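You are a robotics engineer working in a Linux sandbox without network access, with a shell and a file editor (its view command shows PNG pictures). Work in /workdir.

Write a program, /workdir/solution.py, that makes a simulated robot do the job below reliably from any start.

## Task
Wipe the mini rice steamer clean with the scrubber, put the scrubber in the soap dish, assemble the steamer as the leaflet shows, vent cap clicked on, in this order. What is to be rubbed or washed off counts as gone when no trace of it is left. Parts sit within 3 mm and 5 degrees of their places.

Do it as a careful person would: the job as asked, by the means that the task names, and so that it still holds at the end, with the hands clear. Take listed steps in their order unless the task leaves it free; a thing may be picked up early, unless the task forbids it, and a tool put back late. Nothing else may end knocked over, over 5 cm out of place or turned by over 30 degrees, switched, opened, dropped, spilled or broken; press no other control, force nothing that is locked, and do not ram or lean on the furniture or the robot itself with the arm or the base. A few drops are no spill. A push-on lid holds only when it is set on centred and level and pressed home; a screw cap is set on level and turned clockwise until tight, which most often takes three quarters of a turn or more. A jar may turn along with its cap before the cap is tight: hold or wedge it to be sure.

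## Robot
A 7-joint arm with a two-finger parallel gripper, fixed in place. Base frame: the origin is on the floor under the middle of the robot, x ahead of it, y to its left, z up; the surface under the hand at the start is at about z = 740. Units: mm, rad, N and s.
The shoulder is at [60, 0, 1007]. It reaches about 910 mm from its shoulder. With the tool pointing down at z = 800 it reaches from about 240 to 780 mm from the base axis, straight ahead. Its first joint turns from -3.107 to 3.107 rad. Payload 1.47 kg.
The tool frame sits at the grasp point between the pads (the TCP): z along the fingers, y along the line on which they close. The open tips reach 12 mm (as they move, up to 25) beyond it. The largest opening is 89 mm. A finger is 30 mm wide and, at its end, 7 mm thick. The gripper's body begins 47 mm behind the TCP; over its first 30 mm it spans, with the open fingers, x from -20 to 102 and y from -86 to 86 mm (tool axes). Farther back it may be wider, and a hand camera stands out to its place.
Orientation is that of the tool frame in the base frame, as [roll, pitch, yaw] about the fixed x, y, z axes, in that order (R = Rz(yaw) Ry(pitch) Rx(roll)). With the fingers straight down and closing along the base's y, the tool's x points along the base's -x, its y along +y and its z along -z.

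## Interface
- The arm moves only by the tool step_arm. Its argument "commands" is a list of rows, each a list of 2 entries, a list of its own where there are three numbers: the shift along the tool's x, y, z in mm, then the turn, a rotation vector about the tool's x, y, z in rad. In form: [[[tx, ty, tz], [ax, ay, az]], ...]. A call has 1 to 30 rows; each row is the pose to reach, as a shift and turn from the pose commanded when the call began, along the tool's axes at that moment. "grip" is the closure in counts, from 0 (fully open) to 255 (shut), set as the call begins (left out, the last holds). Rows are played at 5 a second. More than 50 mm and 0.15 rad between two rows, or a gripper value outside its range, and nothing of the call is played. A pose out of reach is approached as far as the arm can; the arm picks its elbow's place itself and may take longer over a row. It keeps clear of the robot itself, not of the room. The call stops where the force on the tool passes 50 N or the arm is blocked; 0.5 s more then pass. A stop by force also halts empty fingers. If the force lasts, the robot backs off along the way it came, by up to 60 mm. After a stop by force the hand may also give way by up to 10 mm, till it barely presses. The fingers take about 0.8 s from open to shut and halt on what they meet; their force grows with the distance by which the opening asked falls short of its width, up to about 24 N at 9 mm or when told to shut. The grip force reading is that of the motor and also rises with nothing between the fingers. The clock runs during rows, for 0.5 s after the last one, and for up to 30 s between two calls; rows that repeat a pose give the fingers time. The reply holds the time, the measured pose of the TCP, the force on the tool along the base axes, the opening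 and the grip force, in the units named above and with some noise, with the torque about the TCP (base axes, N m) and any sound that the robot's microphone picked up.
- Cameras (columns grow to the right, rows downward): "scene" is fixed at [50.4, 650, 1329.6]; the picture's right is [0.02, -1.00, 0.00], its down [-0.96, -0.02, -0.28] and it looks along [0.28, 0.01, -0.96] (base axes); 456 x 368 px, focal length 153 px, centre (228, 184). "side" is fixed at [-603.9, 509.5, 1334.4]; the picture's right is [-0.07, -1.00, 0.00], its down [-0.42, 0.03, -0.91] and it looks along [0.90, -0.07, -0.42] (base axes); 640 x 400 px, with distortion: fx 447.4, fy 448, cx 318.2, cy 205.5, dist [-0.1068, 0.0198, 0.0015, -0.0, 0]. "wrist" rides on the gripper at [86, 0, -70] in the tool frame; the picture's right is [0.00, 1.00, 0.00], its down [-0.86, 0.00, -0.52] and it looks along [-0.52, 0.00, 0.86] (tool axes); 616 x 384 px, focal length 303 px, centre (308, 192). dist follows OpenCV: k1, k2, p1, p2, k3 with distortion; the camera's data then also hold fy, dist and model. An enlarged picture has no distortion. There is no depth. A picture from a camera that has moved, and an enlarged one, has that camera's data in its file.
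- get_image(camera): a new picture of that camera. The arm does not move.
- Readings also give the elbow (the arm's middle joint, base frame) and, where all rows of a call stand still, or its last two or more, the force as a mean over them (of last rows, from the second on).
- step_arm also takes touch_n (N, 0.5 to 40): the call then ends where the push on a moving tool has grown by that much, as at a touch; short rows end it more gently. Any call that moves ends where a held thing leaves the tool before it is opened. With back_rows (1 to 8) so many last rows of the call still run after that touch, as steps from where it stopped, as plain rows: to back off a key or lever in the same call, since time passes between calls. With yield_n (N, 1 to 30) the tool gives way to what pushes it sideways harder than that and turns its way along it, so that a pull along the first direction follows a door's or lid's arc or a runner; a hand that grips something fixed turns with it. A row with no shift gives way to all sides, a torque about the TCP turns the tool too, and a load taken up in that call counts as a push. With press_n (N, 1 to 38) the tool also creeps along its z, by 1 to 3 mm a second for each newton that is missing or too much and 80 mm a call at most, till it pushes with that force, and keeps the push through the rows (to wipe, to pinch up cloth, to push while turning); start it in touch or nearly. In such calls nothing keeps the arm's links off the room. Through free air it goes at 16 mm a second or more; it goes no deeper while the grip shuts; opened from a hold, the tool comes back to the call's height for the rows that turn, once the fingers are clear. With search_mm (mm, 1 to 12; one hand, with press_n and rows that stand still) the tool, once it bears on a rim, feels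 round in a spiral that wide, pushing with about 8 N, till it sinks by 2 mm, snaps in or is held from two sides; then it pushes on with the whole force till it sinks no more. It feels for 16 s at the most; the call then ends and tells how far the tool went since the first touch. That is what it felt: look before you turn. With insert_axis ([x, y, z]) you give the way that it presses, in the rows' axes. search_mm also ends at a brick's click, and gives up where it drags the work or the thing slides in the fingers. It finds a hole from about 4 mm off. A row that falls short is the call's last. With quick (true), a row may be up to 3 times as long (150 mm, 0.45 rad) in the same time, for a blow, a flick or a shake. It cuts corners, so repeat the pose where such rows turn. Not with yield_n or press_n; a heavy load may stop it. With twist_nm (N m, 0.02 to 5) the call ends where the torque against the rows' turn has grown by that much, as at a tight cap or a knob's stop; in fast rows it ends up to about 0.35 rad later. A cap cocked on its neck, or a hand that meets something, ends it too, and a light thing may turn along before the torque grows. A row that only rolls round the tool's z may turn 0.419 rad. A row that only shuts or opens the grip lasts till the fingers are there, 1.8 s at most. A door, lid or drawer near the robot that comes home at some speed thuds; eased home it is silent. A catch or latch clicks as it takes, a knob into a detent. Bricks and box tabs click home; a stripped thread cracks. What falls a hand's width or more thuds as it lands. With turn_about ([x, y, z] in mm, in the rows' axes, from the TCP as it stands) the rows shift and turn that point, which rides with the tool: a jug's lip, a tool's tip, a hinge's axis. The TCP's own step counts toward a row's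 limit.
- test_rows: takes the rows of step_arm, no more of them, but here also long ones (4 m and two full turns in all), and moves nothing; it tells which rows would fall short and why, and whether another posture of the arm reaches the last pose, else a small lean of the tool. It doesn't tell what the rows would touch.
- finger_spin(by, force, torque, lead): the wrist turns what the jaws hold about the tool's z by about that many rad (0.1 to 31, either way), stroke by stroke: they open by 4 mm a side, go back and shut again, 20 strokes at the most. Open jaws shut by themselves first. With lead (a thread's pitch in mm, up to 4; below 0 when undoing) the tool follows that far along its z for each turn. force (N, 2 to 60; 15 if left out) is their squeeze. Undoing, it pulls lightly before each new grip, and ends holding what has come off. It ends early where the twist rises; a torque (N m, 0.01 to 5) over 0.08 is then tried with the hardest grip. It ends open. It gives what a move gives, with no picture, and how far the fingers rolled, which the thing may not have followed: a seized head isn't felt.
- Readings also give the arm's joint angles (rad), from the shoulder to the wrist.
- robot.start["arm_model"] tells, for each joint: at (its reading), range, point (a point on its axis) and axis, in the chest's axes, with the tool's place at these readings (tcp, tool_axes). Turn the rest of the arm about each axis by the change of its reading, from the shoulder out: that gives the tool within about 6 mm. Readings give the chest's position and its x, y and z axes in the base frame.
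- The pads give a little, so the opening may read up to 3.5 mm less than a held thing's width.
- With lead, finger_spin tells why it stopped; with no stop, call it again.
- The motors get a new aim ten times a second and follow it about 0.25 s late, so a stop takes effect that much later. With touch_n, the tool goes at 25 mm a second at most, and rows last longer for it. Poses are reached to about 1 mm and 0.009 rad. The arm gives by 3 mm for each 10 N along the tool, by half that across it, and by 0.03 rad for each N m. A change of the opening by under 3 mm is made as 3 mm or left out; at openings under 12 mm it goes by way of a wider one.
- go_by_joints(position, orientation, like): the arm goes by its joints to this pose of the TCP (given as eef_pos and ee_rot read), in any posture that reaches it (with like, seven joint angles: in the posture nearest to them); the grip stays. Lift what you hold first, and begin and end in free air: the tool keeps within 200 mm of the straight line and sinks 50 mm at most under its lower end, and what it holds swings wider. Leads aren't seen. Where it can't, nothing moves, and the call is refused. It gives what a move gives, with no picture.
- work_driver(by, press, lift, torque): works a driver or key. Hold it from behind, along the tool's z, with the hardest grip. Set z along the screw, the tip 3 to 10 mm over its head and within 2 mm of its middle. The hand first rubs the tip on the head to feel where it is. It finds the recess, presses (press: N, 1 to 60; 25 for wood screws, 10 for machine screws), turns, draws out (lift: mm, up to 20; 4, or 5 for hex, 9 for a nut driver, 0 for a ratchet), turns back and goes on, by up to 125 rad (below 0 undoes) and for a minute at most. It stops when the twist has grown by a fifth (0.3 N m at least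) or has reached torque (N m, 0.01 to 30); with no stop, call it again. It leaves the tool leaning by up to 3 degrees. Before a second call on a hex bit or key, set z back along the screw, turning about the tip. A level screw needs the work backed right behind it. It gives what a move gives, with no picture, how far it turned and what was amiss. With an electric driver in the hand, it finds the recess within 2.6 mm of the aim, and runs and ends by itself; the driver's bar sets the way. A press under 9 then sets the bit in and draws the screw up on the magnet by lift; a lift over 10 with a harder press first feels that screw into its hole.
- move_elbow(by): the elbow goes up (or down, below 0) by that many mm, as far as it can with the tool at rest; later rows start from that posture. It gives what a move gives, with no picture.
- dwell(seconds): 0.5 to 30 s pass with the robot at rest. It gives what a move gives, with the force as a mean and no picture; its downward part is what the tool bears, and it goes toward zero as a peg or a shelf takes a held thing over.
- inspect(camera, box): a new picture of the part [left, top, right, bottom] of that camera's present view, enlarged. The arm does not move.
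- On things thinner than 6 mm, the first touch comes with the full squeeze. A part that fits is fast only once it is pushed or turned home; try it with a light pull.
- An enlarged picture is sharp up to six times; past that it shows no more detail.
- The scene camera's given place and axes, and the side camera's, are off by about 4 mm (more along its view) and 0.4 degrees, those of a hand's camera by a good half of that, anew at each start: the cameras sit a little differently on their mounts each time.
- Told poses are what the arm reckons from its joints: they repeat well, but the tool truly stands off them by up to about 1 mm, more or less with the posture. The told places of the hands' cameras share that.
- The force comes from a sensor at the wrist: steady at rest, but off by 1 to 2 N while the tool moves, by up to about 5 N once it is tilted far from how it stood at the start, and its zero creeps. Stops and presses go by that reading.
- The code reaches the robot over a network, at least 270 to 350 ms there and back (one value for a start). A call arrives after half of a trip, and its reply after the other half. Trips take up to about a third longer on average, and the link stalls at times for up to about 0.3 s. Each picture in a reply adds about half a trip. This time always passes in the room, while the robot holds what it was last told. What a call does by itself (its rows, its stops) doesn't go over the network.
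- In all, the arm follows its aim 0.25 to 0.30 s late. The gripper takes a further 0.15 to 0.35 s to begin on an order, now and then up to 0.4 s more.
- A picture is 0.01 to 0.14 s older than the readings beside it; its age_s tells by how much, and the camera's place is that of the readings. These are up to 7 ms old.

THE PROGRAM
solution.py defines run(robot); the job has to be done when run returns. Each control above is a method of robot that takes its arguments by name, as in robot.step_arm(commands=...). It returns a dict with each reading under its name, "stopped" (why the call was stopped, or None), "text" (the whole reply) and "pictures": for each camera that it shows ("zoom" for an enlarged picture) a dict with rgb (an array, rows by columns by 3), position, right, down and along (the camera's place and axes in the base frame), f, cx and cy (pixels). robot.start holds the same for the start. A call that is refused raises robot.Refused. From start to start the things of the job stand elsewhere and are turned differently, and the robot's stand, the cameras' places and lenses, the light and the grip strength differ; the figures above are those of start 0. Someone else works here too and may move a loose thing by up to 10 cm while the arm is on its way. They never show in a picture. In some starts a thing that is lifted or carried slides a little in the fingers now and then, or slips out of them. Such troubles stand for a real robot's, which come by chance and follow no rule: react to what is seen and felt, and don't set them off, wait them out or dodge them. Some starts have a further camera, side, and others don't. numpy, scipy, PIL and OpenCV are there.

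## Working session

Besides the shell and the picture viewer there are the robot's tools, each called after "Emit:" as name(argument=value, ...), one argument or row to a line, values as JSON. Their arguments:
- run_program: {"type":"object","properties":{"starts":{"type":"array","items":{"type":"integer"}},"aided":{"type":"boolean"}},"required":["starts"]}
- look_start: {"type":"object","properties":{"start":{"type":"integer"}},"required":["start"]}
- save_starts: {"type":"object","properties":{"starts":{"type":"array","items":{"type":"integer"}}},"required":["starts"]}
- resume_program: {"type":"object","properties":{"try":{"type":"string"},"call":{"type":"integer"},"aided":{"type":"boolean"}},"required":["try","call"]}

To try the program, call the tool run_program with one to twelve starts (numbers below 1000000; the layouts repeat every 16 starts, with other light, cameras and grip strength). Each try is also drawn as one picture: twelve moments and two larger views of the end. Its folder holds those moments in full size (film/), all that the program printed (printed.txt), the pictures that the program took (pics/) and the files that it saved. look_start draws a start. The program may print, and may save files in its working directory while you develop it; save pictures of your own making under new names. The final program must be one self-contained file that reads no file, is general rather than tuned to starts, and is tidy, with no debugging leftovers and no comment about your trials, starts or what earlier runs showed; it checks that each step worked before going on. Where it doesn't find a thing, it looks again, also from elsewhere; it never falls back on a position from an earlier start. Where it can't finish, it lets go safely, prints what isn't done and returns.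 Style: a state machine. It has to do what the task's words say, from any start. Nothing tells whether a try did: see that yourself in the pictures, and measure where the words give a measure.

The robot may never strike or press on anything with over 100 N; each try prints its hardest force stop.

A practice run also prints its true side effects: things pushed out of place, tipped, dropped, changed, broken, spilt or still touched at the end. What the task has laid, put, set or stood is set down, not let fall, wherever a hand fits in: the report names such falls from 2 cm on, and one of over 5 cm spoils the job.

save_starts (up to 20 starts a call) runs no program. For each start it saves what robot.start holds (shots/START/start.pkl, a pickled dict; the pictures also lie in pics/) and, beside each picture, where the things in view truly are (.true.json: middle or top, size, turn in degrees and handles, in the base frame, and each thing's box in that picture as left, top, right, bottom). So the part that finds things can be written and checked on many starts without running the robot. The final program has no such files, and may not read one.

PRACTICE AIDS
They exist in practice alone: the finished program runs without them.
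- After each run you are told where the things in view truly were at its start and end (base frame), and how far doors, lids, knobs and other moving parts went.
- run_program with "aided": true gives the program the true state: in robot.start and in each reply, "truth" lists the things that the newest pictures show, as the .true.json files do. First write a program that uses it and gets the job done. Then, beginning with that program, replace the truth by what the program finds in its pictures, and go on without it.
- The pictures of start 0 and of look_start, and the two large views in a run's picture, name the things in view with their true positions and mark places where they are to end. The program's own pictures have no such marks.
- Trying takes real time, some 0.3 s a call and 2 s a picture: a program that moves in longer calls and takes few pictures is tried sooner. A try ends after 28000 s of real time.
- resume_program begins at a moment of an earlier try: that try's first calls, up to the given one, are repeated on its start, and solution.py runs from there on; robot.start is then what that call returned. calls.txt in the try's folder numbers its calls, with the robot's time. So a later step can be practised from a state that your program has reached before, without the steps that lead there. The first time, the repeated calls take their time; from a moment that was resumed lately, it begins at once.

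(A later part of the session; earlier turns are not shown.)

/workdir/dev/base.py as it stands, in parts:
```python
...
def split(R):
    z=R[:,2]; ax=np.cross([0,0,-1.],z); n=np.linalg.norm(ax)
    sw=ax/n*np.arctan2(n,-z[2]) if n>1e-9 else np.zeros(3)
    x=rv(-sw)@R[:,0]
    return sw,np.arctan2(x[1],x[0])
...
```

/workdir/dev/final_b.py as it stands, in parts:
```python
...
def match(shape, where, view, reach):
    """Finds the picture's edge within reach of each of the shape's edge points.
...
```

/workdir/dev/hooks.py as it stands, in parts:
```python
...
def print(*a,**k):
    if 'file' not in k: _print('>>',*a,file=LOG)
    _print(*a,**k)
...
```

View /workdir/v/a.png

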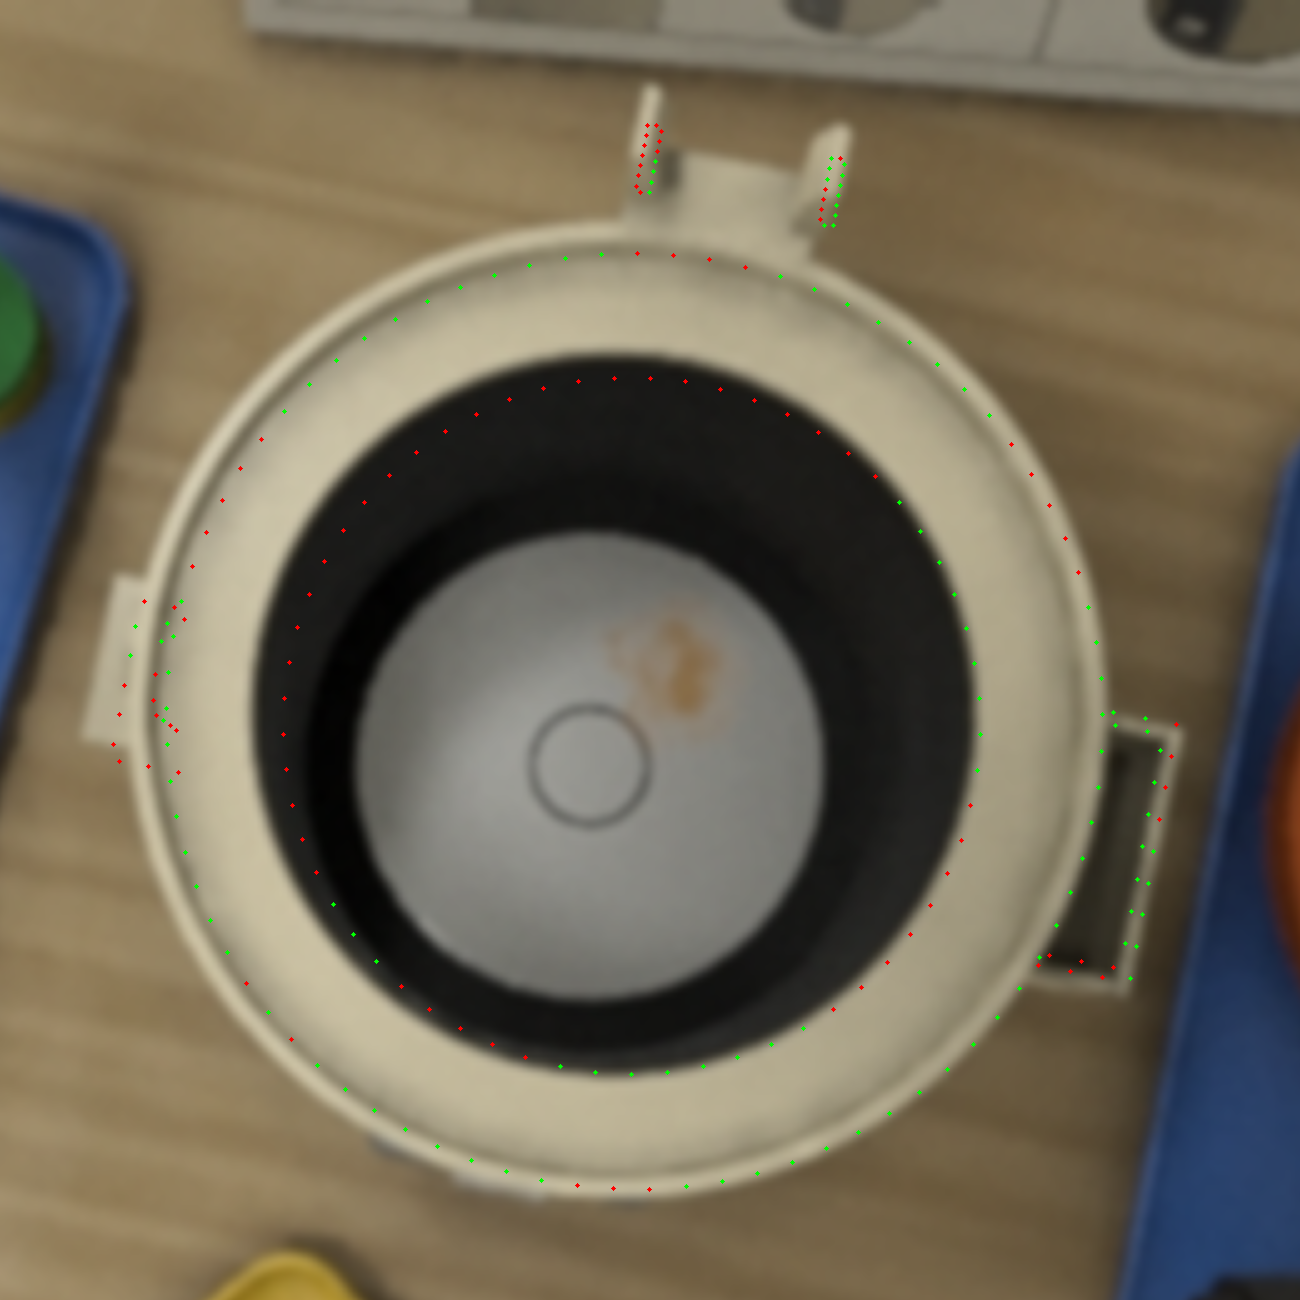

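```bash
cd /workdir; cat dev/hooks.py | head -80; grep -h -i "calib\|mount" runs/0[34]*_start*/log.txt | head -120
```

```text
import pickle, os, sys, traceback, io
os.makedirs('ov',exist_ok=True); os.makedirs('st',exist_ok=True)
def overlay(v,items,txt=''):
    im=np.clip(v.rgb[...,::-1],0,255).astype(np.uint8).copy()
    for shape,where in items:
        p,q,n,ok=match(shape,where,v,0.8)
        if len(p):
            r=np.abs(misses(v,where,p,q,n))
            for u,o,e in zip(v.project(apply(where,p))[0],ok,r):
                cv2.circle(im,tuple(np.round(u*16).astype(int).tolist()),20,(0,255,0) if o and e<.6 else (255,0,255),-1,cv2.LINE_AA,4)
    cv2.putText(im,txt,(3,30),0,.5,(0,255,255),1); return im
_fit=fit; NF=[0]; RESUME=None; PATCH=None; STOP_AFTER=None
TN={'scrubber':'scrubber','steamer':'mini rice steamer','soap dish':'wand dish','pot':'mini steamer pot','basket':'steam basket','sealing ring':'sealing ring','lid':'mini steamer lid','valve':'steam valve','drip cup':'drip cup','paddle holder':'paddle holder','paddle':'mini rice paddle','vent cap':'vent cap'}
def tr(shape):
    t=JOB.robot.truth.get(TN[shape.name])
    return '' if not t else 'T %s y%s t%s z%s'%(t.get('centre',t.get('top')),t.get('yaw'),t.get('tilt'),t.get('foot_top_z'))
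def record(who,shape,guess,views,f,spread,reach,pivot):
    NF[0]+=1; d=inverse(guess)@f.pose; B=np.eye(4) if pivot is None else pivot
    name='%03d_%s_%s'%(NF[0],who,shape.name.split()[-1]); m=apply(f.pose,shape.middle)
    log('FIT',name,'%.2f n%d'%(f.share,f.count),m.round(1),'y%.1f t%.1f'%(np.degrees(yaw_of(f.pose)),np.degrees(tilt_of(f.pose))),'d',(B[:3,:3].T@(m-apply(guess,shape.middle))).round(1),np.degrees(B[:3,:3].T@guess[:3,:3]@turn_of(d)).round(1),tr(shape))
    cv2.imwrite('ov/'+name+'.jpg',overlay(views[-1],[(shape,f.pose)],'%.2f'%f.share),[1,92])
    v=views[-1]
    pickle.dump(dict(rgb=cv2.imencode('.png',np.clip(v.rgb,0,255).astype(np.uint8))[1],f=v.focal,c=v.centre,cam=v.camera,screens=[(s.name,w) for s,w in v.screens],shape=shape.name,guess=guess,pose=f.pose,spread=spread,reach=reach,pivot=pivot,gap=JOB.arm.gap,tool=JOB.arm.tool),open('ov/'+name+'.pkl','wb'))
def fit(shape,guess,views,spread,reach,pivot=None):
    f=_fit(shape,guess,views,spread,reach,pivot); who=sys._getframe(1).f_code.co_name
    if who not in ('best_fit','<listcomp>'): record(who,shape,guess,views,f,spread,reach,pivot)
    return f
_best_fit=best_fit
def best_fit(shape,starts,view,spread,pivot=None):
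    f=_best_fit(shape,starts,view,spread,pivot); who=sys._getframe(1).f_code.co_name
    if who!='fit_resting': record(who,shape,starts[0],[view],f,spread,3,pivot)
    return f
def debug_plate(view,rgb,red):
    NF[0]+=1; a=np.clip(rgb[::-1,:,::-1],0,255).astype(np.uint8); b=np.clip(red[::-1]*1500+100,0,255).astype(np.uint8)
    im=np.zeros((384,616+384,3),np.uint8); v=np.clip(view.rgb[...,::-1],0,255).astype(np.uint8)[:384,:616]; im[:v.shape[0],:v.shape[1]]=v
    im[:363,616:616+363]=cv2.resize(b,None,fx=3,fy=3)[...,None]
    cv2.imwrite('ov/%03d_plate.png'%NF[0],im); np.save('ov/%03d_plate.npy'%NF[0],rgb); log('PLATE',NF[0],'max %.3f'%red.max(),'bright %.0f'%rgb.max(),[int((red>t).sum()) for t in (.02,.03,.04,.05,.08)])
_print=print
def print(*a,**k):
    if 'file' not in k: _print('>>',*a,file=LOG)
    _print(*a,**k)
class _P(pickle.Pickler):
    def persistent_id(s,o):
        if isinstance(o,Shape): return ('s',o.name)
        if isinstance(o,Part): return ('p',o.shape.name)
        if isinstance(o,Logged): return ('r','')
        if isinstance(o,State): return ('e',o.value)
        if type(o) in (Job,Arm,Chain,Camera,World,Solid): return ('o',type(o).__name__,id(o),_dump(o.__dict__) if id(o) not in SEEN and not SEEN.add(id(o)) else None)
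SEEN=set()
def _dump(o):
    b=io.BytesIO(); _P(b).dump(o); return b.getvalue()
def _load(b,robot,memo):
    class U(pickle.Unpickler):
        def persistent_load(s,p):
            if p[0]=='s': return next(x for x in SHAPES if x.name==p[1])
            if p[0]=='p': return next(x for x in PARTS if x.shape.name==p[1])
            if p[0]=='r': return robot
            if p[0]=='e': return State(p[1])
            if p[2] not in memo: memo[p[2]]=object.__new__(globals()[p[1]])
            if p[3] is not None: memo[p[2]].__dict__.update(_load(p[3],robot,memo))
            return memo[p[2]]
    return U(io.BytesIO(b)).load()
for _s in State:
    if _s is State.DONE: continue
    def _w(f,name):
        def g(self):
            log('==',name,self.part.shape.name if self.part else '','call',self.robot.n)
            SEEN.clear()
            if not os.path.exists('st/%d.pkl'%self.robot.n): open('st/%d.pkl'%self.robot.n,'wb').write(_dump((self,name)))
            try: r=f(self)
            except Exception as e: log('!!',repr(e) if isinstance(e,Trouble) else traceback.format_exc()); raise
            if name=='survey':
                log('   ','; '.join('%s %s %.0f'%(s.name,w[:3,3].round(0),np.degrees(yaw_of(w))) for s,w in self.world.poses.items()))
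            if STOP_AFTER and STOP_AFTER(self,name): return State.DONE
            return r
        return g
    setattr(Job,_s.value,_w(getattr(Job,_s.value),_s.value))
def run(robot):
    global JOB
    R=Logged(robot)
FIT 001_calibrate_steamer 0.93 n201 [452.2 -79.9 812.3] y-92.0 t0.0 d [ 0.  -0.3 -0.3] [0. 0. 0.] T [451.0, -85.0, 812.0] y-92.0 t0 z[740.0, 884.0]
FIT 002_calibrate_steamer 0.91 n199 [452.  -82.2 814.3] y-91.8 t0.0 d [-0.2 -0.5  1.6] [0.  0.  0.2] T [451.0, -85.0, 812.0] y-92.0 t0 z[740.0, 884.0]
FIT 003_calibrate_steamer 0.93 n208 [450.1 -83.7 813.3] y-91.8 t0.0 d [-0.1 -0.1  0.7] [0.  0.  0.2] T [451.0, -85.0, 812.0] y-92.0 t0 z[740.0, 884.0]
FIT 004_calibrate_steamer 0.93 n213 [448.2 -81.6 812.6] y-92.0 t0.0 d [-0.  0. -0.] [ 0.  0. -0.] T [451.0, -85.0, 812.0] y-92.0 t0 z[740.0, 884.0]
FIT 005_calibrate_steamer 0.94 n834 [451.  -82.8 810.1] y-92.1 t0.0 d [-0.  0. -0.] [0. 0. 0.] T [451.0, -85.0, 812.0] y-92.0 t0 z[740.0, 884.0]
FIT 001_calibrate_steamer 0.94 n211 [339.9 450.8 807.6] y-42.7 t0.0 d [-0.1 -0.9  1. ] [0.  0.  0.2] T [341.0, 451.0, 812.0] y-43.0 t0 z[740.0, 884.0]
FIT 002_calibrate_steamer 0.92 n201 [338.  451.5 807. ] y-42.8 t0.0 d [-0.  -0.2  0.4] [0.  0.  0.2] T [341.0, 451.0, 812.0] y-43.0 t0 z[740.0, 884.0]
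FIT 003_calibrate_steamer 0.93 n203 [339.2 449.9 807.1] y-42.5 t0.0 d [-0.8  0.2  0.6] [0.  0.  0.4] T [341.0, 451.0, 812.0] y-43.0 t0 z[740.0, 884.0]
FIT 004_calibrate_steamer 0.95 n208 [338.  451.7 806.6] y-42.9 t0.0 d [ 0. -0.  0.] [0. 0. 0.] T [341.0, 451.0, 812.0] y-43.0 t0 z[740.0, 884.0]
FIT 005_calibrate_steamer 0.94 n802 [338.4 450.6 810.5] y-42.3 t0.0 d [-0.  0. -0.] [ 0.  0. -0.] T [341.0, 451.0, 812.0] y-43.0 t0 z[740.0, 884.0]
FIT 001_calibrate_steamer 0.93 n212 [427.9 454.6 805.4] y-42.6 t0.0 d [ 0.2 -0.6 -0. ] [0.  0.  0.2] T [431.0, 450.0, 812.0] y-43.0 t0 z[740.0, 884.0]
FIT 002_calibrate_steamer 0.90 n195 [427.3 456.2 807.7] y-42.7 t0.0 d [-0.4  1.   2.3] [0.  0.  0.1] T [431.0, 450.0, 812.0] y-43.0 t0 z[740.0, 884.0]
FIT 003_calibrate_steamer 0.95 n192 [431.4 448.2 807.4] y-42.5 t0.0 d [-0.3  1.   2. ] [0.  0.  0.3] T [431.0, 450.0, 812.0] y-43.0 t0 z[740.0, 884.0]
FIT 004_calibrate_steamer 0.92 n212 [425.7 451.2 805.4] y-42.8 t0.0 d [ 0. -0.  0.] [0. 0. 0.] T [431.0, 450.0, 812.0] y-43.0 t0 z[740.0, 884.0]
FIT 005_calibrate_steamer 0.94 n809 [428.6 451.8 810.2] y-42.5 t0.0 d [0. 0. 0.] [ 0.  0. -0.] T [431.0, 450.0, 812.0] y-43.0 t0 z[740.0, 884.0]
FIT 001_calibrate_steamer 0.93 n200 [451.9 -79.7 812.3] y-91.9 t0.0 d [-0.1 -0.4 -0.1] [0. 0. 0.] T [451.0, -85.0, 812.0] y-92.0 t0 z[740.0, 884.0]
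FIT 002_calibrate_steamer 0.92 n197 [452.2 -82.2 814.2] y-91.8 t0.0 d [ 0.2 -0.9  1.8] [0.  0.  0.1] T [451.0, -85.0, 812.0] y-92.0 t0 z[740.0, 884.0]
FIT 003_calibrate_steamer 0.96 n202 [450.5 -84.  813.6] y-91.7 t0.0 d [0.4 1.3 1.2] [0.  0.  0.2] T [451.0, -85.0, 812.0] y-92.0 t0 z[740.0, 884.0]
FIT 004_calibrate_steamer 0.93 n211 [448.1 -81.4 812.5] y-91.9 t0.0 d [-0. -0.  0.] [0. 0. 0.] T [451.0, -85.0, 812.0] y-92.0 t0 z[740.0, 884.0]
FIT 005_calibrate_steamer 0.94 n825 [451.1 -82.8 809.7] y-91.9 t0.0 d [ 0. -0.  0.] [ 0.  0. -0.] T [451.0, -85.0, 812.0] y-92.0 t0 z[740.0, 884.0]
FIT 001_calibrate_steamer 0.93 n211 [408.7 435.  807.4] y-44.5 t0.0 d [ 0.6  0.2 -0.7] [ 0.  0. -0.] T [411.0, 431.0, 812.0] y-45.0 t0 z[740.0, 884.0]
FIT 002_calibrate_steamer 0.91 n198 [408.1 436.  808.3] y-44.5 t0.0 d [-0.1 -0.9  0.2] [0. 0. 0.] T [411.0, 431.0, 812.0] y-45.0 t0 z[740.0, 884.0]
FIT 003_calibrate_steamer 0.97 n194 [409.9 433.5 808.3] y-44.8 t0.0 d [-0.3  0.6  0.1] [ 0.   0.  -0.3] T [411.0, 431.0, 812.0] y-45.0 t0 z[740.0, 884.0]
FIT 004_calibrate_steamer 0.92 n211 [408.1 434.9 808.2] y-44.5 t0.0 d [-0.  0.  0.] [ 0.  0. -0.] T [411.0, 431.0, 812.0] y-45.0 t0 z[740.0, 884.0]
FIT 005_calibrate_steamer 0.94 n805 [408.7 434.6 810.5] y-44.3 t0.0 d [-0. -0. -0.] [ 0.  0. -0.] T [411.0, 431.0, 812.0] y-45.0 t0 z[740.0, 884.0]
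FIT 001_calibrate_steamer 0.93 n213 [338.7 451.4 809.9] y44.2 t0.0 d [-0.2  0.8  0. ] [0. 0. 0.] T [339.0, 454.0, 812.0] y44.0 t0 z[740.0, 884.0]
FIT 002_calibrate_steamer 0.92 n210 [338.1 450.9 809.4] y44.3 t0.0 d [-0.9  0.3 -0.5] [0.  0.  0.1] T [339.0, 454.0, 812.0] y44.0 t0 z[740.0, 884.0]
FIT 003_calibrate_steamer 0.95 n218 [335.9 451.2 809.4] y44.3 t0.0 d [-1.1  0.5 -0.5] [0.  0.  0.1] T [339.0, 454.0, 812.0] y44.0 t0 z[740.0, 884.0]
FIT 004_calibrate_steamer 0.94 n213 [336.9 452.7 809.9] y44.2 t0.0 d [ 0. -0.  0.] [0. 0. 0.] T [339.0, 454.0, 812.0] y44.0 t0 z[740.0, 884.0]
FIT 005_calibrate_steamer 0.94 n854 [337.  451.3 810. ] y44.7 t0.0 d [-0. -0.  0.] [0. 0. 0.] T [339.0, 454.0, 812.0] y44.0 t0 z[740.0, 884.0]
FIT 001_calibrate_steamer 0.90 n213 [336.2 452.4 813.6] y-43.1 t0.0 d [ 0.2  0.  -0.3] [ 0.   0.  -0.1] T [341.0, 451.0, 812.0] y-43.0 t0 z[740.0, 884.0]
FIT 002_calibrate_steamer 0.92 n204 [338.3 450.9 814.1] y-43.1 t0.0 d [0.3 0.4 0.3] [ 0.   0.  -0.1] T [341.0, 451.0, 812.0] y-43.0 t0 z[740.0, 884.0]
FIT 003_calibrate_steamer 0.95 n201 [337.6 453.  814.2] y-43.1 t0.0 d [-0.4  0.6  0.3] [ 0.   0.  -0.1] T [341.0, 451.0, 812.0] y-43.0 t0 z[740.0, 884.0]
FIT 004_calibrate_steamer 0.94 n208 [338.  450.4 813.9] y-43.0 t0.0 d [ 0. -0. -0.] [ 0.  0. -0.] T [341.0, 451.0, 812.0] y-43.0 t0 z[740.0, 884.0]
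FIT 005_calibrate_steamer 0.93 n838 [338.1 452.1 809.5] y-42.8 t0.0 d [-0.  0.  0.] [0. 0. 0.] T [341.0, 451.0, 812.0] y-43.0 t0 z[740.0, 884.0]
FIT 001_calibrate_steamer 0.92 n211 [426.5 454.2 807.1] y-43.0 t0.0 d [ 0.2  0.7 -0.1] [0. 0. 0.] T [431.0, 450.0, 812.0] y-43.0 t0 z[740.0, 884.0]
FIT 002_calibrate_steamer 0.89 n199 [426.2 455.  809.5] y-43.0 t0.0 d [-0.   1.5  2.3] [0.  0.  0.1] T [431.0, 450.0, 812.0] y-43.0 t0 z[740.0, 884.0]
FIT 003_calibrate_steamer 0.97 n192 [432.3 449.3 809.4] y-42.8 t0.0 d [ 0.  -0.2  2.3] [0.  0.  0.3] T [431.0, 450.0, 812.0] y-43.0 t0 z[740.0, 884.0]
FIT 004_calibrate_steamer 0.90 n210 [426.2 449.5 807.2] y-43.0 t0.0 d [ 0. -0. -0.] [0. 0. 0.] T [431.0, 450.0, 812.0] y-43.0 t0 z[740.0, 884.0]
FIT 005_calibrate_steamer 0.92 n814 [428.7 451.7 810.3] y-42.5 t0.0 d [ 0. -0.  0.] [0. 0. 0.] T [431.0, 450.0, 812.0] y-43.0 t0 z[740.0, 884.0]
FIT 001_calibrate_steamer 0.92 n211 [458.2 340.9 810.7] y-55.1 t0.0 d [ 0.5  0.3 -0.4] [ 0.   0.  -0.2] T [463.0, 339.0, 812.0] y-55.0 t0 z[740.0, 884.0]
FIT 002_calibrate_steamer 0.90 n198 [459.  340.5 811.7] y-54.9 t0.0 d [-0.7 -0.   0.6] [ 0.   0.  -0.1] T [463.0, 339.0, 812.0] y-55.0 t0 z[740.0, 884.0]
FIT 003_calibrate_steamer 0.97 n192 [463.  343.1 811.6] y-54.8 t0.0 d [-0.7  0.6  0.5] [0.  0.  0.1] T [463.0, 339.0, 812.0] y-55.0 t0 z[740.0, 884.0]
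FIT 004_calibrate_steamer 0.94 n211 [461.7 338.6 811.1] y-54.9 t0.0 d [-0.  0. -0.] [ 0.  0. -0.] T [463.0, 339.0, 812.0] y-55.0 t0 z[740.0, 884.0]
FIT 005_calibrate_steamer 0.92 n819 [461.2 341.4 809.6] y-55.0 t0.0 d [ 0. -0.  0.] [0. 0. 0.] T [463.0, 339.0, 812.0] y-55.0 t0 z[740.0, 884.0]
FIT 001_calibrate_steamer 0.95 n210 [386.5 477.7 810.2] y-45.2 t0.0 d [ 0.4 -0.6 -0.2] [ 0.  0. -0.] T [388.0, 474.0, 812.0] y-45.0 t0 z[740.0, 884.0]
FIT 002_calibrate_steamer 0.95 n202 [387.1 477.  810.8] y-45.3 t0.0 d [1.  0.7 0.5] [ 0.   0.  -0.1] T [388.0, 474.0, 812.0] y-45.0 t0 z[740.0, 884.0]
FIT 003_calibrate_steamer 0.97 n185 [385.6 474.3 810.7] y-45.2 t0.0 d [-0.5 -0.   0.3] [ 0.  0. -0.] T [388.0, 474.0, 812.0] y-45.0 t0 z[740.0, 884.0]
FIT 004_calibrate_steamer 0.94 n203 [384.1 476.3 810.4] y-45.1 t0.0 d [-0.  0.  0.] [ 0.  0. -0.] T [388.0, 474.0, 812.0] y-45.0 t0 z[740.0, 884.0]
FIT 005_calibrate_steamer 0.94 n800 [386.  475.8 809.8] y-44.6 t0.0 d [ 0. -0.  0.] [0. 0. 0.] T [388.0, 474.0, 812.0] y-45.0 t0 z[740.0, 884.0]
FIT 001_calibrate_steamer 0.92 n200 [455.7 353.5 805.9] y-43.2 t0.0 d [-0.6  0.8 -0.1] [0.  0.  0.1] T [461.0, 350.0, 812.0] y-43.0 t0 z[740.0, 884.0]
FIT 002_calibrate_steamer 0.90 n200 [455.6 355.  808.3] y-43.2 t0.0 d [-0.7  0.3  2.2] [0.  0.  0.1] T [461.0, 350.0, 812.0] y-43.0 t0 z[740.0, 884.0]
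FIT 003_calibrate_steamer 0.95 n192 [462.4 349.1 808.1] y-43.1 t0.0 d [0.1 0.3 2.1] [0.  0.  0.1] T [461.0, 350.0, 812.0] y-43.0 t0 z[740.0, 884.0]
FIT 004_calibrate_steamer 0.92 n213 [456.3 348.7 806. ] y-43.3 t0.0 d [ 0. -0.  0.] [0. 0. 0.] T [461.0, 350.0, 812.0] y-43.0 t0 z[740.0, 884.0]
FIT 005_calibrate_steamer 0.93 n815 [458.4 351.4 809.2] y-43.2 t0.0 d [0. 0. 0.] [0. 0. 0.] T [461.0, 350.0, 812.0] y-43.0 t0 z[740.0, 884.0]
FIT 001_calibrate_steamer 0.94 n208 [392.2 488.  812. ] y-39.8 t0.0 d [-0.5  0.8  0.2] [ 0.   0.  -0.1] T [396.0, 485.0, 812.0] y-40.0 t0 z[740.0, 884.0]
FIT 002_calibrate_steamer 0.89 n196 [393.3 487.1 812.9] y-39.8 t0.0 d [ 0.6 -0.1  1.1] [ 0.   0.  -0.1] T [396.0, 485.0, 812.0] y-40.0 t0 z[740.0, 884.0]
FIT 003_calibrate_steamer 0.96 n192 [393.2 484.6 812.9] y-39.8 t0.0 d [0.5 1.4 1. ] [ 0.  0. -0.] T [396.0, 485.0, 812.0] y-40.0 t0 z[740.0, 884.0]
FIT 004_calibrate_steamer 0.94 n208 [390.7 485.2 811.8] y-39.7 t0.0 d [ 0. -0. -0.] [0. 0. 0.] T [396.0, 485.0, 812.0] y-40.0 t0 z[740.0, 884.0]
FIT 005_calibrate_steamer 0.93 n812 [392.9 485.9 810.6] y-39.0 t0.0 d [0. 0. 0.] [0. 0. 0.] T [396.0, 485.0, 812.0] y-40.0 t0 z[740.0, 884.0]
FIT 001_calibrate_steamer 0.93 n209 [466.2  66.3 806.2] y-90.1 t0.0 d [-0.3 -1.  -0.2] [0.  0.  0.1] T [470.0, 65.0, 812.0] y-90.0 t0 z[740.0, 884.0]
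FIT 002_calibrate_steamer 0.91 n215 [466.1  68.6 806.4] y-90.2 t0.0 d [-0.4 -0.8 -0.1] [0.  0.  0.1] T [470.0, 65.0, 812.0] y-90.0 t0 z[740.0, 884.0]
FIT 003_calibrate_steamer 0.95 n195 [472.   68.7 806.4] y-90.1 t0.0 d [-0.4 -0.6 -0. ] [0.  0.  0.1] T [470.0, 65.0, 812.0] y-90.0 t0 z[740.0, 884.0]
FIT 004_calibrate_steamer 0.94 n207 [470.5  65.3 806.5] y-90.2 t0.0 d [-0.  0.  0.] [0. 0. 0.] T [470.0, 65.0, 812.0] y-90.0 t0 z[740.0, 884.0]
FIT 005_calibrate_steamer 0.93 n811 [469.   68.1 809.3] y-90.2 t0.0 d [-0.  0. -0.] [ 0.  0. -0.] T [470.0, 65.0, 812.0] y-90.0 t0 z[740.0, 884.0]
FIT 001_calibrate_steamer 0.95 n210 [523.6  14.  808.3] y-97.0 t0.0 d [ 0.5 -0.3 -0.4] [0. 0. 0.] T [522.0, 12.0, 812.0] y-97.0 t0 z[740.0, 884.0]
FIT 002_calibrate_steamer 0.94 n206 [523.8  14.4 808.6] y-96.9 t0.0 d [ 0.7  0.2 -0.1] [0.  0.  0.1] T [522.0, 12.0, 812.0] y-97.0 t0 z[740.0, 884.0]
FIT 003_calibrate_steamer 0.97 n202 [520.5  14.3 808.5] y-97.0 t0.0 d [-0.6  0.1 -0.2] [0.  0.  0.1] T [522.0, 12.0, 812.0] y-97.0 t0 z[740.0, 884.0]
FIT 004_calibrate_steamer 0.95 n208 [523.1  16.2 808.8] y-97.0 t0.0 d [-0.  0.  0.] [0. 0. 0.] T [522.0, 12.0, 812.0] y-97.0 t0 z[740.0, 884.0]
FIT 005_calibrate_steamer 0.95 n798 [522.2  14.7 810.3] y-97.0 t0.0 d [0. 0. 0.] [ 0.  0. -0.] T [522.0, 12.0, 812.0] y-97.0 t0 z[740.0, 884.0]
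FIT 001_calibrate_steamer 0.93 n212 [418.7 441.1 812.9] y-45.2 t0.0 d [ 0.1 -0.7 -0.2] [ 0.   0.  -0.2] T [424.0, 438.0, 812.0] y-45.0 t0 z[740.0, 884.0]
FIT 002_calibrate_steamer 0.91 n192 [420.4 440.  813.5] y-45.2 t0.0 d [-0.1  0.2  0.5] [ 0.   0.  -0.2] T [424.0, 438.0, 812.0] y-45.0 t0 z[740.0, 884.0]
FIT 003_calibrate_steamer 0.97 n192 [421.5 441.3 813.4] y-45.2 t0.0 d [-1.  -0.5  0.4] [ 0.   0.  -0.2] T [424.0, 438.0, 812.0] y-45.0 t0 z[740.0, 884.0]
FIT 004_calibrate_steamer 0.95 n209 [420.5 437.8 813. ] y-45.0 t0.0 d [-0. -0. -0.] [0. 0. 0.] T [424.0, 438.0, 812.0] y-45.0 t0 z[740.0, 884.0]
FIT 005_calibrate_steamer 0.95 n831 [421.2 440.4 809. ] y-45.3 t0.0 d [-0.  0. -0.] [ 0.  0. -0.] T [424.0, 438.0, 812.0] y-45.0 t0 z[740.0, 884.0]
FIT 001_calibrate_steamer 0.93 n212 [417.2 445.5 810.2] y-46.4 t0.0 d [ 0.2  0.3 -0.1] [ 0.   0.  -0.1] T [419.0, 446.0, 812.0] y-46.0 t0 z[740.0, 884.0]
FIT 002_calibrate_steamer 0.93 n200 [417.2 445.3 809.8] y-46.5 t0.0 d [ 0.2  0.2 -0.5] [ 0.   0.  -0.1] T [419.0, 446.0, 812.0] y-46.0 t0 z[740.0, 884.0]
FIT 003_calibrate_steamer 0.97 n196 [416.8 449.1 809.8] y-46.4 t0.0 d [-0.2 -0.  -0.5] [ 0.   0.  -0.1] T [419.0, 446.0, 812.0] y-46.0 t0 z[740.0, 884.0]
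FIT 004_calibrate_steamer 0.93 n210 [418.9 447.1 810.3] y-46.4 t0.0 d [-0. -0. -0.] [ 0.  0. -0.] T [419.0, 446.0, 812.0] y-46.0 t0 z[740.0, 884.0]
FIT 005_calibrate_steamer 0.94 n820 [417.3 447.2 809.4] y-46.3 t0.0 d [-0.  0.  0.] [ 0.  0. -0.] T [419.0, 446.0, 812.0] y-46.0 t0 z[740.0, 884.0]
FIT 001_calibrate_steamer 0.93 n211 [452.7 -86.3 809.1] y-91.7 t0.0 d [-0.1 -0.6  0. ] [0.  0.  0.1] T [451.0, -85.0, 812.0] y-92.0 t0 z[740.0, 884.0]
FIT 002_calibrate_steamer 0.97 n195 [452.3 -86.  807.5] y-91.7 t0.0 d [-0.6 -0.3 -1.5] [0.  0.  0.1] T [451.0, -85.0, 812.0] y-92.0 t0 z[740.0, 884.0]
FIT 003_calibrate_steamer 0.97 n208 [447.3 -79.5 807.5] y-91.8 t0.0 d [ 0.5  0.2 -1.6] [0. 0. 0.] T [451.0, -85.0, 812.0] y-92.0 t0 z[740.0, 884.0]
FIT 004_calibrate_steamer 0.93 n213 [454.8 -79.7 809.1] y-91.8 t0.0 d [-0. -0.  0.] [ 0.  0. -0.] T [451.0, -85.0, 812.0] y-92.0 t0 z[740.0, 884.0]
FIT 005_calibrate_steamer 0.95 n802 [450.4 -82.2 810.3] y-91.6 t0.0 d [ 0.  0. -0.] [ 0.  0. -0.] T [451.0, -85.0, 812.0] y-92.0 t0 z[740.0, 884.0]
FIT 001_calibrate_steamer 0.91 n213 [471.4 -32.8 811.7] y-87.5 t0.0 d [-0.3 -0.9 -0. ] [0.  0.  0.2] T [472.0, -35.0, 812.0] y-87.0 t0 z[740.0, 884.0]
FIT 002_calibrate_steamer 0.94 n198 [471.1 -33.6 811.3] y-87.4 t0.0 d [-0.6  0.4 -0.4] [0.  0.  0.2] T [472.0, -35.0, 812.0] y-87.0 t0 z[740.0, 884.0]
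FIT 003_calibrate_steamer 0.94 n207 [470.9 -31.4 811.4] y-87.6 t0.0 d [-0.7  0.6 -0.3] [0.  0.  0.1] T [472.0, -35.0, 812.0] y-87.0 t0 z[740.0, 884.0]
FIT 004_calibrate_steamer 0.90 n213 [471.7 -32.  811.8] y-87.7 t0.0 d [ 0. -0. -0.] [0. 0. 0.] T [472.0, -35.0, 812.0] y-87.0 t0 z[740.0, 884.0]
FIT 005_calibrate_steamer 0.93 n829 [471.2 -32.4 810.3] y-87.2 t0.0 d [0. 0. 0.] [0. 0. 0.] T [472.0, -35.0, 812.0] y-87.0 t0 z[740.0, 884.0]
FIT 001_calibrate_steamer 0.91 n211 [510.8  17.2 808.9] y-87.1 t0.0 d [-0.1  0.6 -0.2] [ 0.  0. -0.] T [514.0, 14.0, 812.0] y-87.0 t0 z[740.0, 884.0]
FIT 002_calibrate_steamer 0.91 n204 [510.9  17.6 809.4] y-87.1 t0.0 d [ 0.1 -1.   0.3] [ 0.  0. -0.] T [514.0, 14.0, 812.0] y-87.0 t0 z[740.0, 884.0]
FIT 003_calibrate_steamer 0.97 n191 [515.4  16.5 809.4] y-87.2 t0.0 d [ 0.6 -0.1  0.2] [ 0.   0.  -0.1] T [514.0, 14.0, 812.0] y-87.0 t0 z[740.0, 884.0]
FIT 004_calibrate_steamer 0.95 n213 [512.9  14.6 809.1] y-87.1 t0.0 d [-0.  0. -0.] [ 0.  0. -0.] T [514.0, 14.0, 812.0] y-87.0 t0 z[740.0, 884.0]
FIT 005_calibrate_steamer 0.93 n817 [513.1  16.8 809.5] y-86.9 t0.0 d [0. 0. 0.] [0. 0. 0.] T [514.0, 14.0, 812.0] y-87.0 t0 z[740.0, 884.0]
FIT 001_calibrate_steamer 0.77 n190 [353.  440.5 807.6] y-4.1 t0.0 d [1.5 0.3 6. ] [0.  0.  0.6] T [440.0, 486.0, 812.0] y-48.0 t0 z[740.0, 884.0]
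FIT 002_calibrate_steamer 0.67 n203 [352.  441.1 807.2] y-4.2 t0.0 d [ 0.4 -1.1  5.6] [0.  0.  0.6] T [440.0, 486.0, 812.0] y-48.0 t0 z[740.0, 884.0]
FIT 003_calibrate_steamer 0.11 n209 [349.7 433.8 801.2] y-4.1 t0.0 d [ 0.2 -2.4 -0.4] [0.  0.  0.7] T [440.0, 486.0, 812.0] y-48.0 t0 z[740.0, 884.0]
FIT 004_calibrate_steamer 0.22 n204 [345.7 452.6 802.3] y-4.7 t0.0 d [-1.8 -1.6  0.7] [0.  0.  0.1] T [440.0, 486.0, 812.0] y-48.0 t0 z[740.0, 884.0]
FIT 005_calibrate_steamer 0.41 n798 [350.1 439.9 810.3] y-2.8 t0.0 d [ 0. -0. -0.] [ 0.   0.  -0.1] T [440.0, 486.0, 812.0] y-48.0 t0 z[740.0, 884.0]
FIT 006_calibrate_steamer 0.96 n210 [440.  488.5 807.8] y-47.7 t0.0 d [-0.8  0.1  0.2] [0.  0.  0.2] T [440.0, 486.0, 812.0] y-48.0 t0 z[740.0, 884.0]
FIT 007_calibrate_steamer 0.91 n199 [439.1 489.2 807.1] y-47.8 t0.0 d [ 0.4  0.8 -0.5] [0.  0.  0.1] T [440.0, 486.0, 812.0] y-48.0 t0 z[740.0, 884.0]
FIT 008_calibrate_steamer 0.94 n208 [435.9 486.5 807.1] y-47.9 t0.0 d [-0.8  0.  -0.5] [0. 0. 0.] T [440.0, 486.0, 812.0] y-48.0 t0 z[740.0, 884.0]
FIT 009_calibrate_steamer 0.93 n208 [436.7 490.5 807.6] y-47.9 t0.0 d [-0.  0.  0.] [ 0.  0. -0.] T [440.0, 486.0, 812.0] y-48.0 t0 z[740.0, 884.0]
FIT 010_calibrate_steamer 0.95 n808 [437.3 488.  809.6] y-48.0 t0.0 d [-0. -0.  0.] [0. 0. 0.] T [440.0, 486.0, 812.0] y-48.0 t0 z[740.0, 884.0]
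FIT 001_calibrate_steamer 0.91 n210 [410.3 431.7 810.5] y-44.6 t0.0 d [-0.9 -0.9  0.1] [ 0.   0.  -0.1] T [411.0, 431.0, 812.0] y-45.0 t0 z[740.0, 884.0]
FIT 002_calibrate_steamer 0.91 n187 [410.5 431.4 809.5] y-44.5 t0.0 d [-0.6  0.7 -1. ] [ 0.  0. -0.] T [411.0, 431.0, 812.0] y-45.0 t0 z[740.0, 884.0]
FIT 003_calibrate_steamer 0.94 n198 [406.4 432.6 809.5] y-44.6 t0.0 d [-0.8 -0.  -0.9] [ 0.   0.  -0.2] T [411.0, 431.0, 812.0] y-45.0 t0 z[740.0, 884.0]
FIT 004_calibrate_steamer 0.92 n207 [409.1 434.7 810.5] y-44.5 t0.0 d [-0. -0.  0.] [ 0.  0. -0.] T [411.0, 431.0, 812.0] y-45.0 t0 z[740.0, 884.0]
FIT 005_calibrate_steamer 0.93 n799 [408.4 432.4 810. ] y-44.4 t0.0 d [-0. -0. -0.] [0. 0. 0.] T [411.0, 431.0, 812.0] y-45.0 t0 z[740.0, 884.0]
FIT 001_calibrate_steamer 0.93 n212 [332.9 450.2 814.8] y44.4 t0.0 d [ 0.5 -0.5  0.1] [0.  0.  0.1] T [339.0, 454.0, 812.0] y44.0 t0 z[740.0, 884.0]
FIT 002_calibrate_steamer 0.91 n210 [335.  448.8 815.4] y44.4 t0.0 d [0.6 0.1 0.8] [0.  0.  0.1] T [339.0, 454.0, 812.0] y44.0 t0 z[740.0, 884.0]
FIT 003_calibrate_steamer 0.92 n220 [337.6 455.8 815.4] y44.4 t0.0 d [-0.8  1.   0.7] [0.  0.  0.1] T [339.0, 454.0, 812.0] y44.0 t0 z[740.0, 884.0]
FIT 004_calibrate_steamer 0.95 n213 [338.4 448.7 814.6] y44.3 t0.0 d [ 0. -0.  0.] [0. 0. 0.] T [339.0, 454.0, 812.0] y44.0 t0 z[740.0, 884.0]
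FIT 005_calibrate_steamer 0.93 n856 [336.7 452.2 810. ] y44.5 t0.0 d [-0.  0. -0.] [ 0.  0. -0.] T [339.0, 454.0, 812.0] y44.0 t0 z[740.0, 884.0]
FIT 001_calibrate_steamer 0.91 n208 [334.9 452.7 808.7] y-43.1 t0.0 d [0.2 0.4 0.3] [0. 0. 0.] T [341.0, 451.0, 812.0] y-43.0 t0 z[740.0, 884.0]
FIT 002_calibrate_steamer 0.91 n210 [335.2 453.5 810.8] y-43.1 t0.0 d [0.5 1.2 2.4] [0. 0. 0.] T [341.0, 451.0, 812.0] y-43.0 t0 z[740.0, 884.0]
FIT 003_calibrate_steamer 0.97 n180 [341.5 451.1 810.6] y-42.9 t0.0 d [0.9 0.8 2.2] [0.  0.  0.3] T [341.0, 451.0, 812.0] y-43.0 t0 z[740.0, 884.0]
FIT 004_calibrate_steamer 0.93 n206 [336.6 448.3 808.4] y-43.2 t0.0 d [ 0. -0.  0.] [ 0.  0. -0.] T [341.0, 451.0, 812.0] y-43.0 t0 z[740.0, 884.0]
FIT 005_calibrate_steamer 0.93 n824 [338.  451.6 810. ] y-43.0 t0.0 d [-0. -0. -0.] [0. 0. 0.] T [341.0, 451.0, 812.0] y-43.0 t0 z[740.0, 884.0]
```

```bash
cd /workdir; python - <<'E'
import glob,re,numpy as np
d={}
for f in glob.glob('runs/0*_start*/log.txt'):
    s=int(f.split('start')[1].split('/')[0])
    for l in open(f):
        m=re.match(r'FIT 004_calibrate_steamer (\S+) n\d+ \[\s*(\S+)\s+(\S+)\s+(\S+?)\s*\]',l)
        if m and float(m[1])>.85: d[s]=float(m[4])-810
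v=np.array(sorted(d.values())); print(len(v),v.mean().round(2),v.std().round(2),v.round(1))
E
sed -n 70,135p src/50_plan.py
```

```text
74 0.88 2.65 [-5.3 -4.6 -4.1 -4.  -3.5 -3.4 -3.2 -2.8 -2.6 -2.6 -2.2 -1.9 -1.8 -1.6
 -1.3 -1.3 -1.2 -1.1 -0.9 -0.9 -0.8 -0.6 -0.6 -0.5 -0.4 -0.1  0.3  0.4
  0.4  0.4  0.4  0.4  0.5  0.6  0.6  0.9  1.   1.1  1.1  1.2  1.2  1.5
  1.5  1.7  1.8  1.8  1.8  2.   2.1  2.3  2.4  2.4  2.5  2.8  2.8  2.9
  3.   3.   3.1  3.2  3.4  3.8  3.9  4.   4.   4.1  4.1  4.1  4.2  4.4
  4.6  5.2  6.2  7.1]

def cheapest(options):
    return min(options, key=lambda option: option[0], default=(np.inf, None))


class World:
    """Where the things are, and which poses of the hand that leaves free."""

    def __init__(self, chain):
        self.chain, self.table_z = chain, 740.0
        self.poses = {}      # of the shapes that have been found and are not in the hand
        self.placed = []     # the parts that are in their places
        self.vacated = {}    # for each shape, the flat place where it has stood
        self.shunned = []    # poses of the tool at which a grasp has failed
        self.area = None     # round the robot and the things; walls may stand beyond it

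    def note_area(self):
        points = np.vstack([self.chain.shoulder + circle(150, 0)]
                           + [apply(where, shape.points) for shape, where in self.poses.items()])
        self.area = Solid(points * [1, 1, 0], points * [1, 1, 0] + UP * 3000)

    def others(self, *shapes):
        return [(shape, where) for shape, where in self.poses.items() if shape not in shapes]

    def update(self, shape, where):
        """Notes a new pose; what sits on the thing goes with it."""
        for part in self.placed:
            if part.base is shape:
                self.update(part.shape, where @ inverse(self.poses[shape]) @ self.poses[part.shape])
        self.poses[shape] = where

    def assembly(self, root):
        """One shape for a thing and the parts that sit on it."""
        solids, rims = list(root.solids), list(root.rims)
        for part in self.placed:
            if root_of(part.base) is root:
                where = inverse(self.poses[root]) @ self.poses[part.shape]
                solids += [Solid(apply(where, solid.points), outlined=solid.outlined, opaque=solid.opaque)
                           for solid in part.shape.solids]
                rims += [Rim(apply(where, rim.points), rim.bright)
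                         for rim in part.shape.rims if rim.window is None]
        return Shape(root.name, solids, rims, symmetry=root.symmetry, shade=root.shade)

    def top(self):
        return max([self.table_z + 150] + [apply(where, shape.points)[:, 2].max()
                                           for shape, where in self.poses.items()])

    def clearance(self, mover, at, *ignored):
        """The least distance from a shape at a pose to the other things, up to 30 mm."""
        least, local = 30.0, inverse(at)
        low, high = mover.points.min(axis=0) - least, mover.points.max(axis=0) + least
        for shape, where in self.others(*ignored):
            points = apply(local @ where, shape.skin)
            points = points[((points > low) & (points < high)).all(axis=1)]
            if len(points):
                least = min(least, *[solid.distances(points).min() for solid in mover.solids])
        return least

    def forearm_room(self, joints):
        """The least distance from the forearm to the table and the things."""
        points = np.vstack([apply(where, shape.skin[::4]) for shape, where in self.poses.items()])
        return min(min(np.linalg.norm(points - centre, axis=1).min(), centre[2] - self.table_z) - radius
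                   for centre, radius in self.chain.forearm(joints))

    def cost(self, tool, gap, lift, *ignored):
        """How awkward it is to come down by lift to a pose. Infinite where it can't be done."""
```

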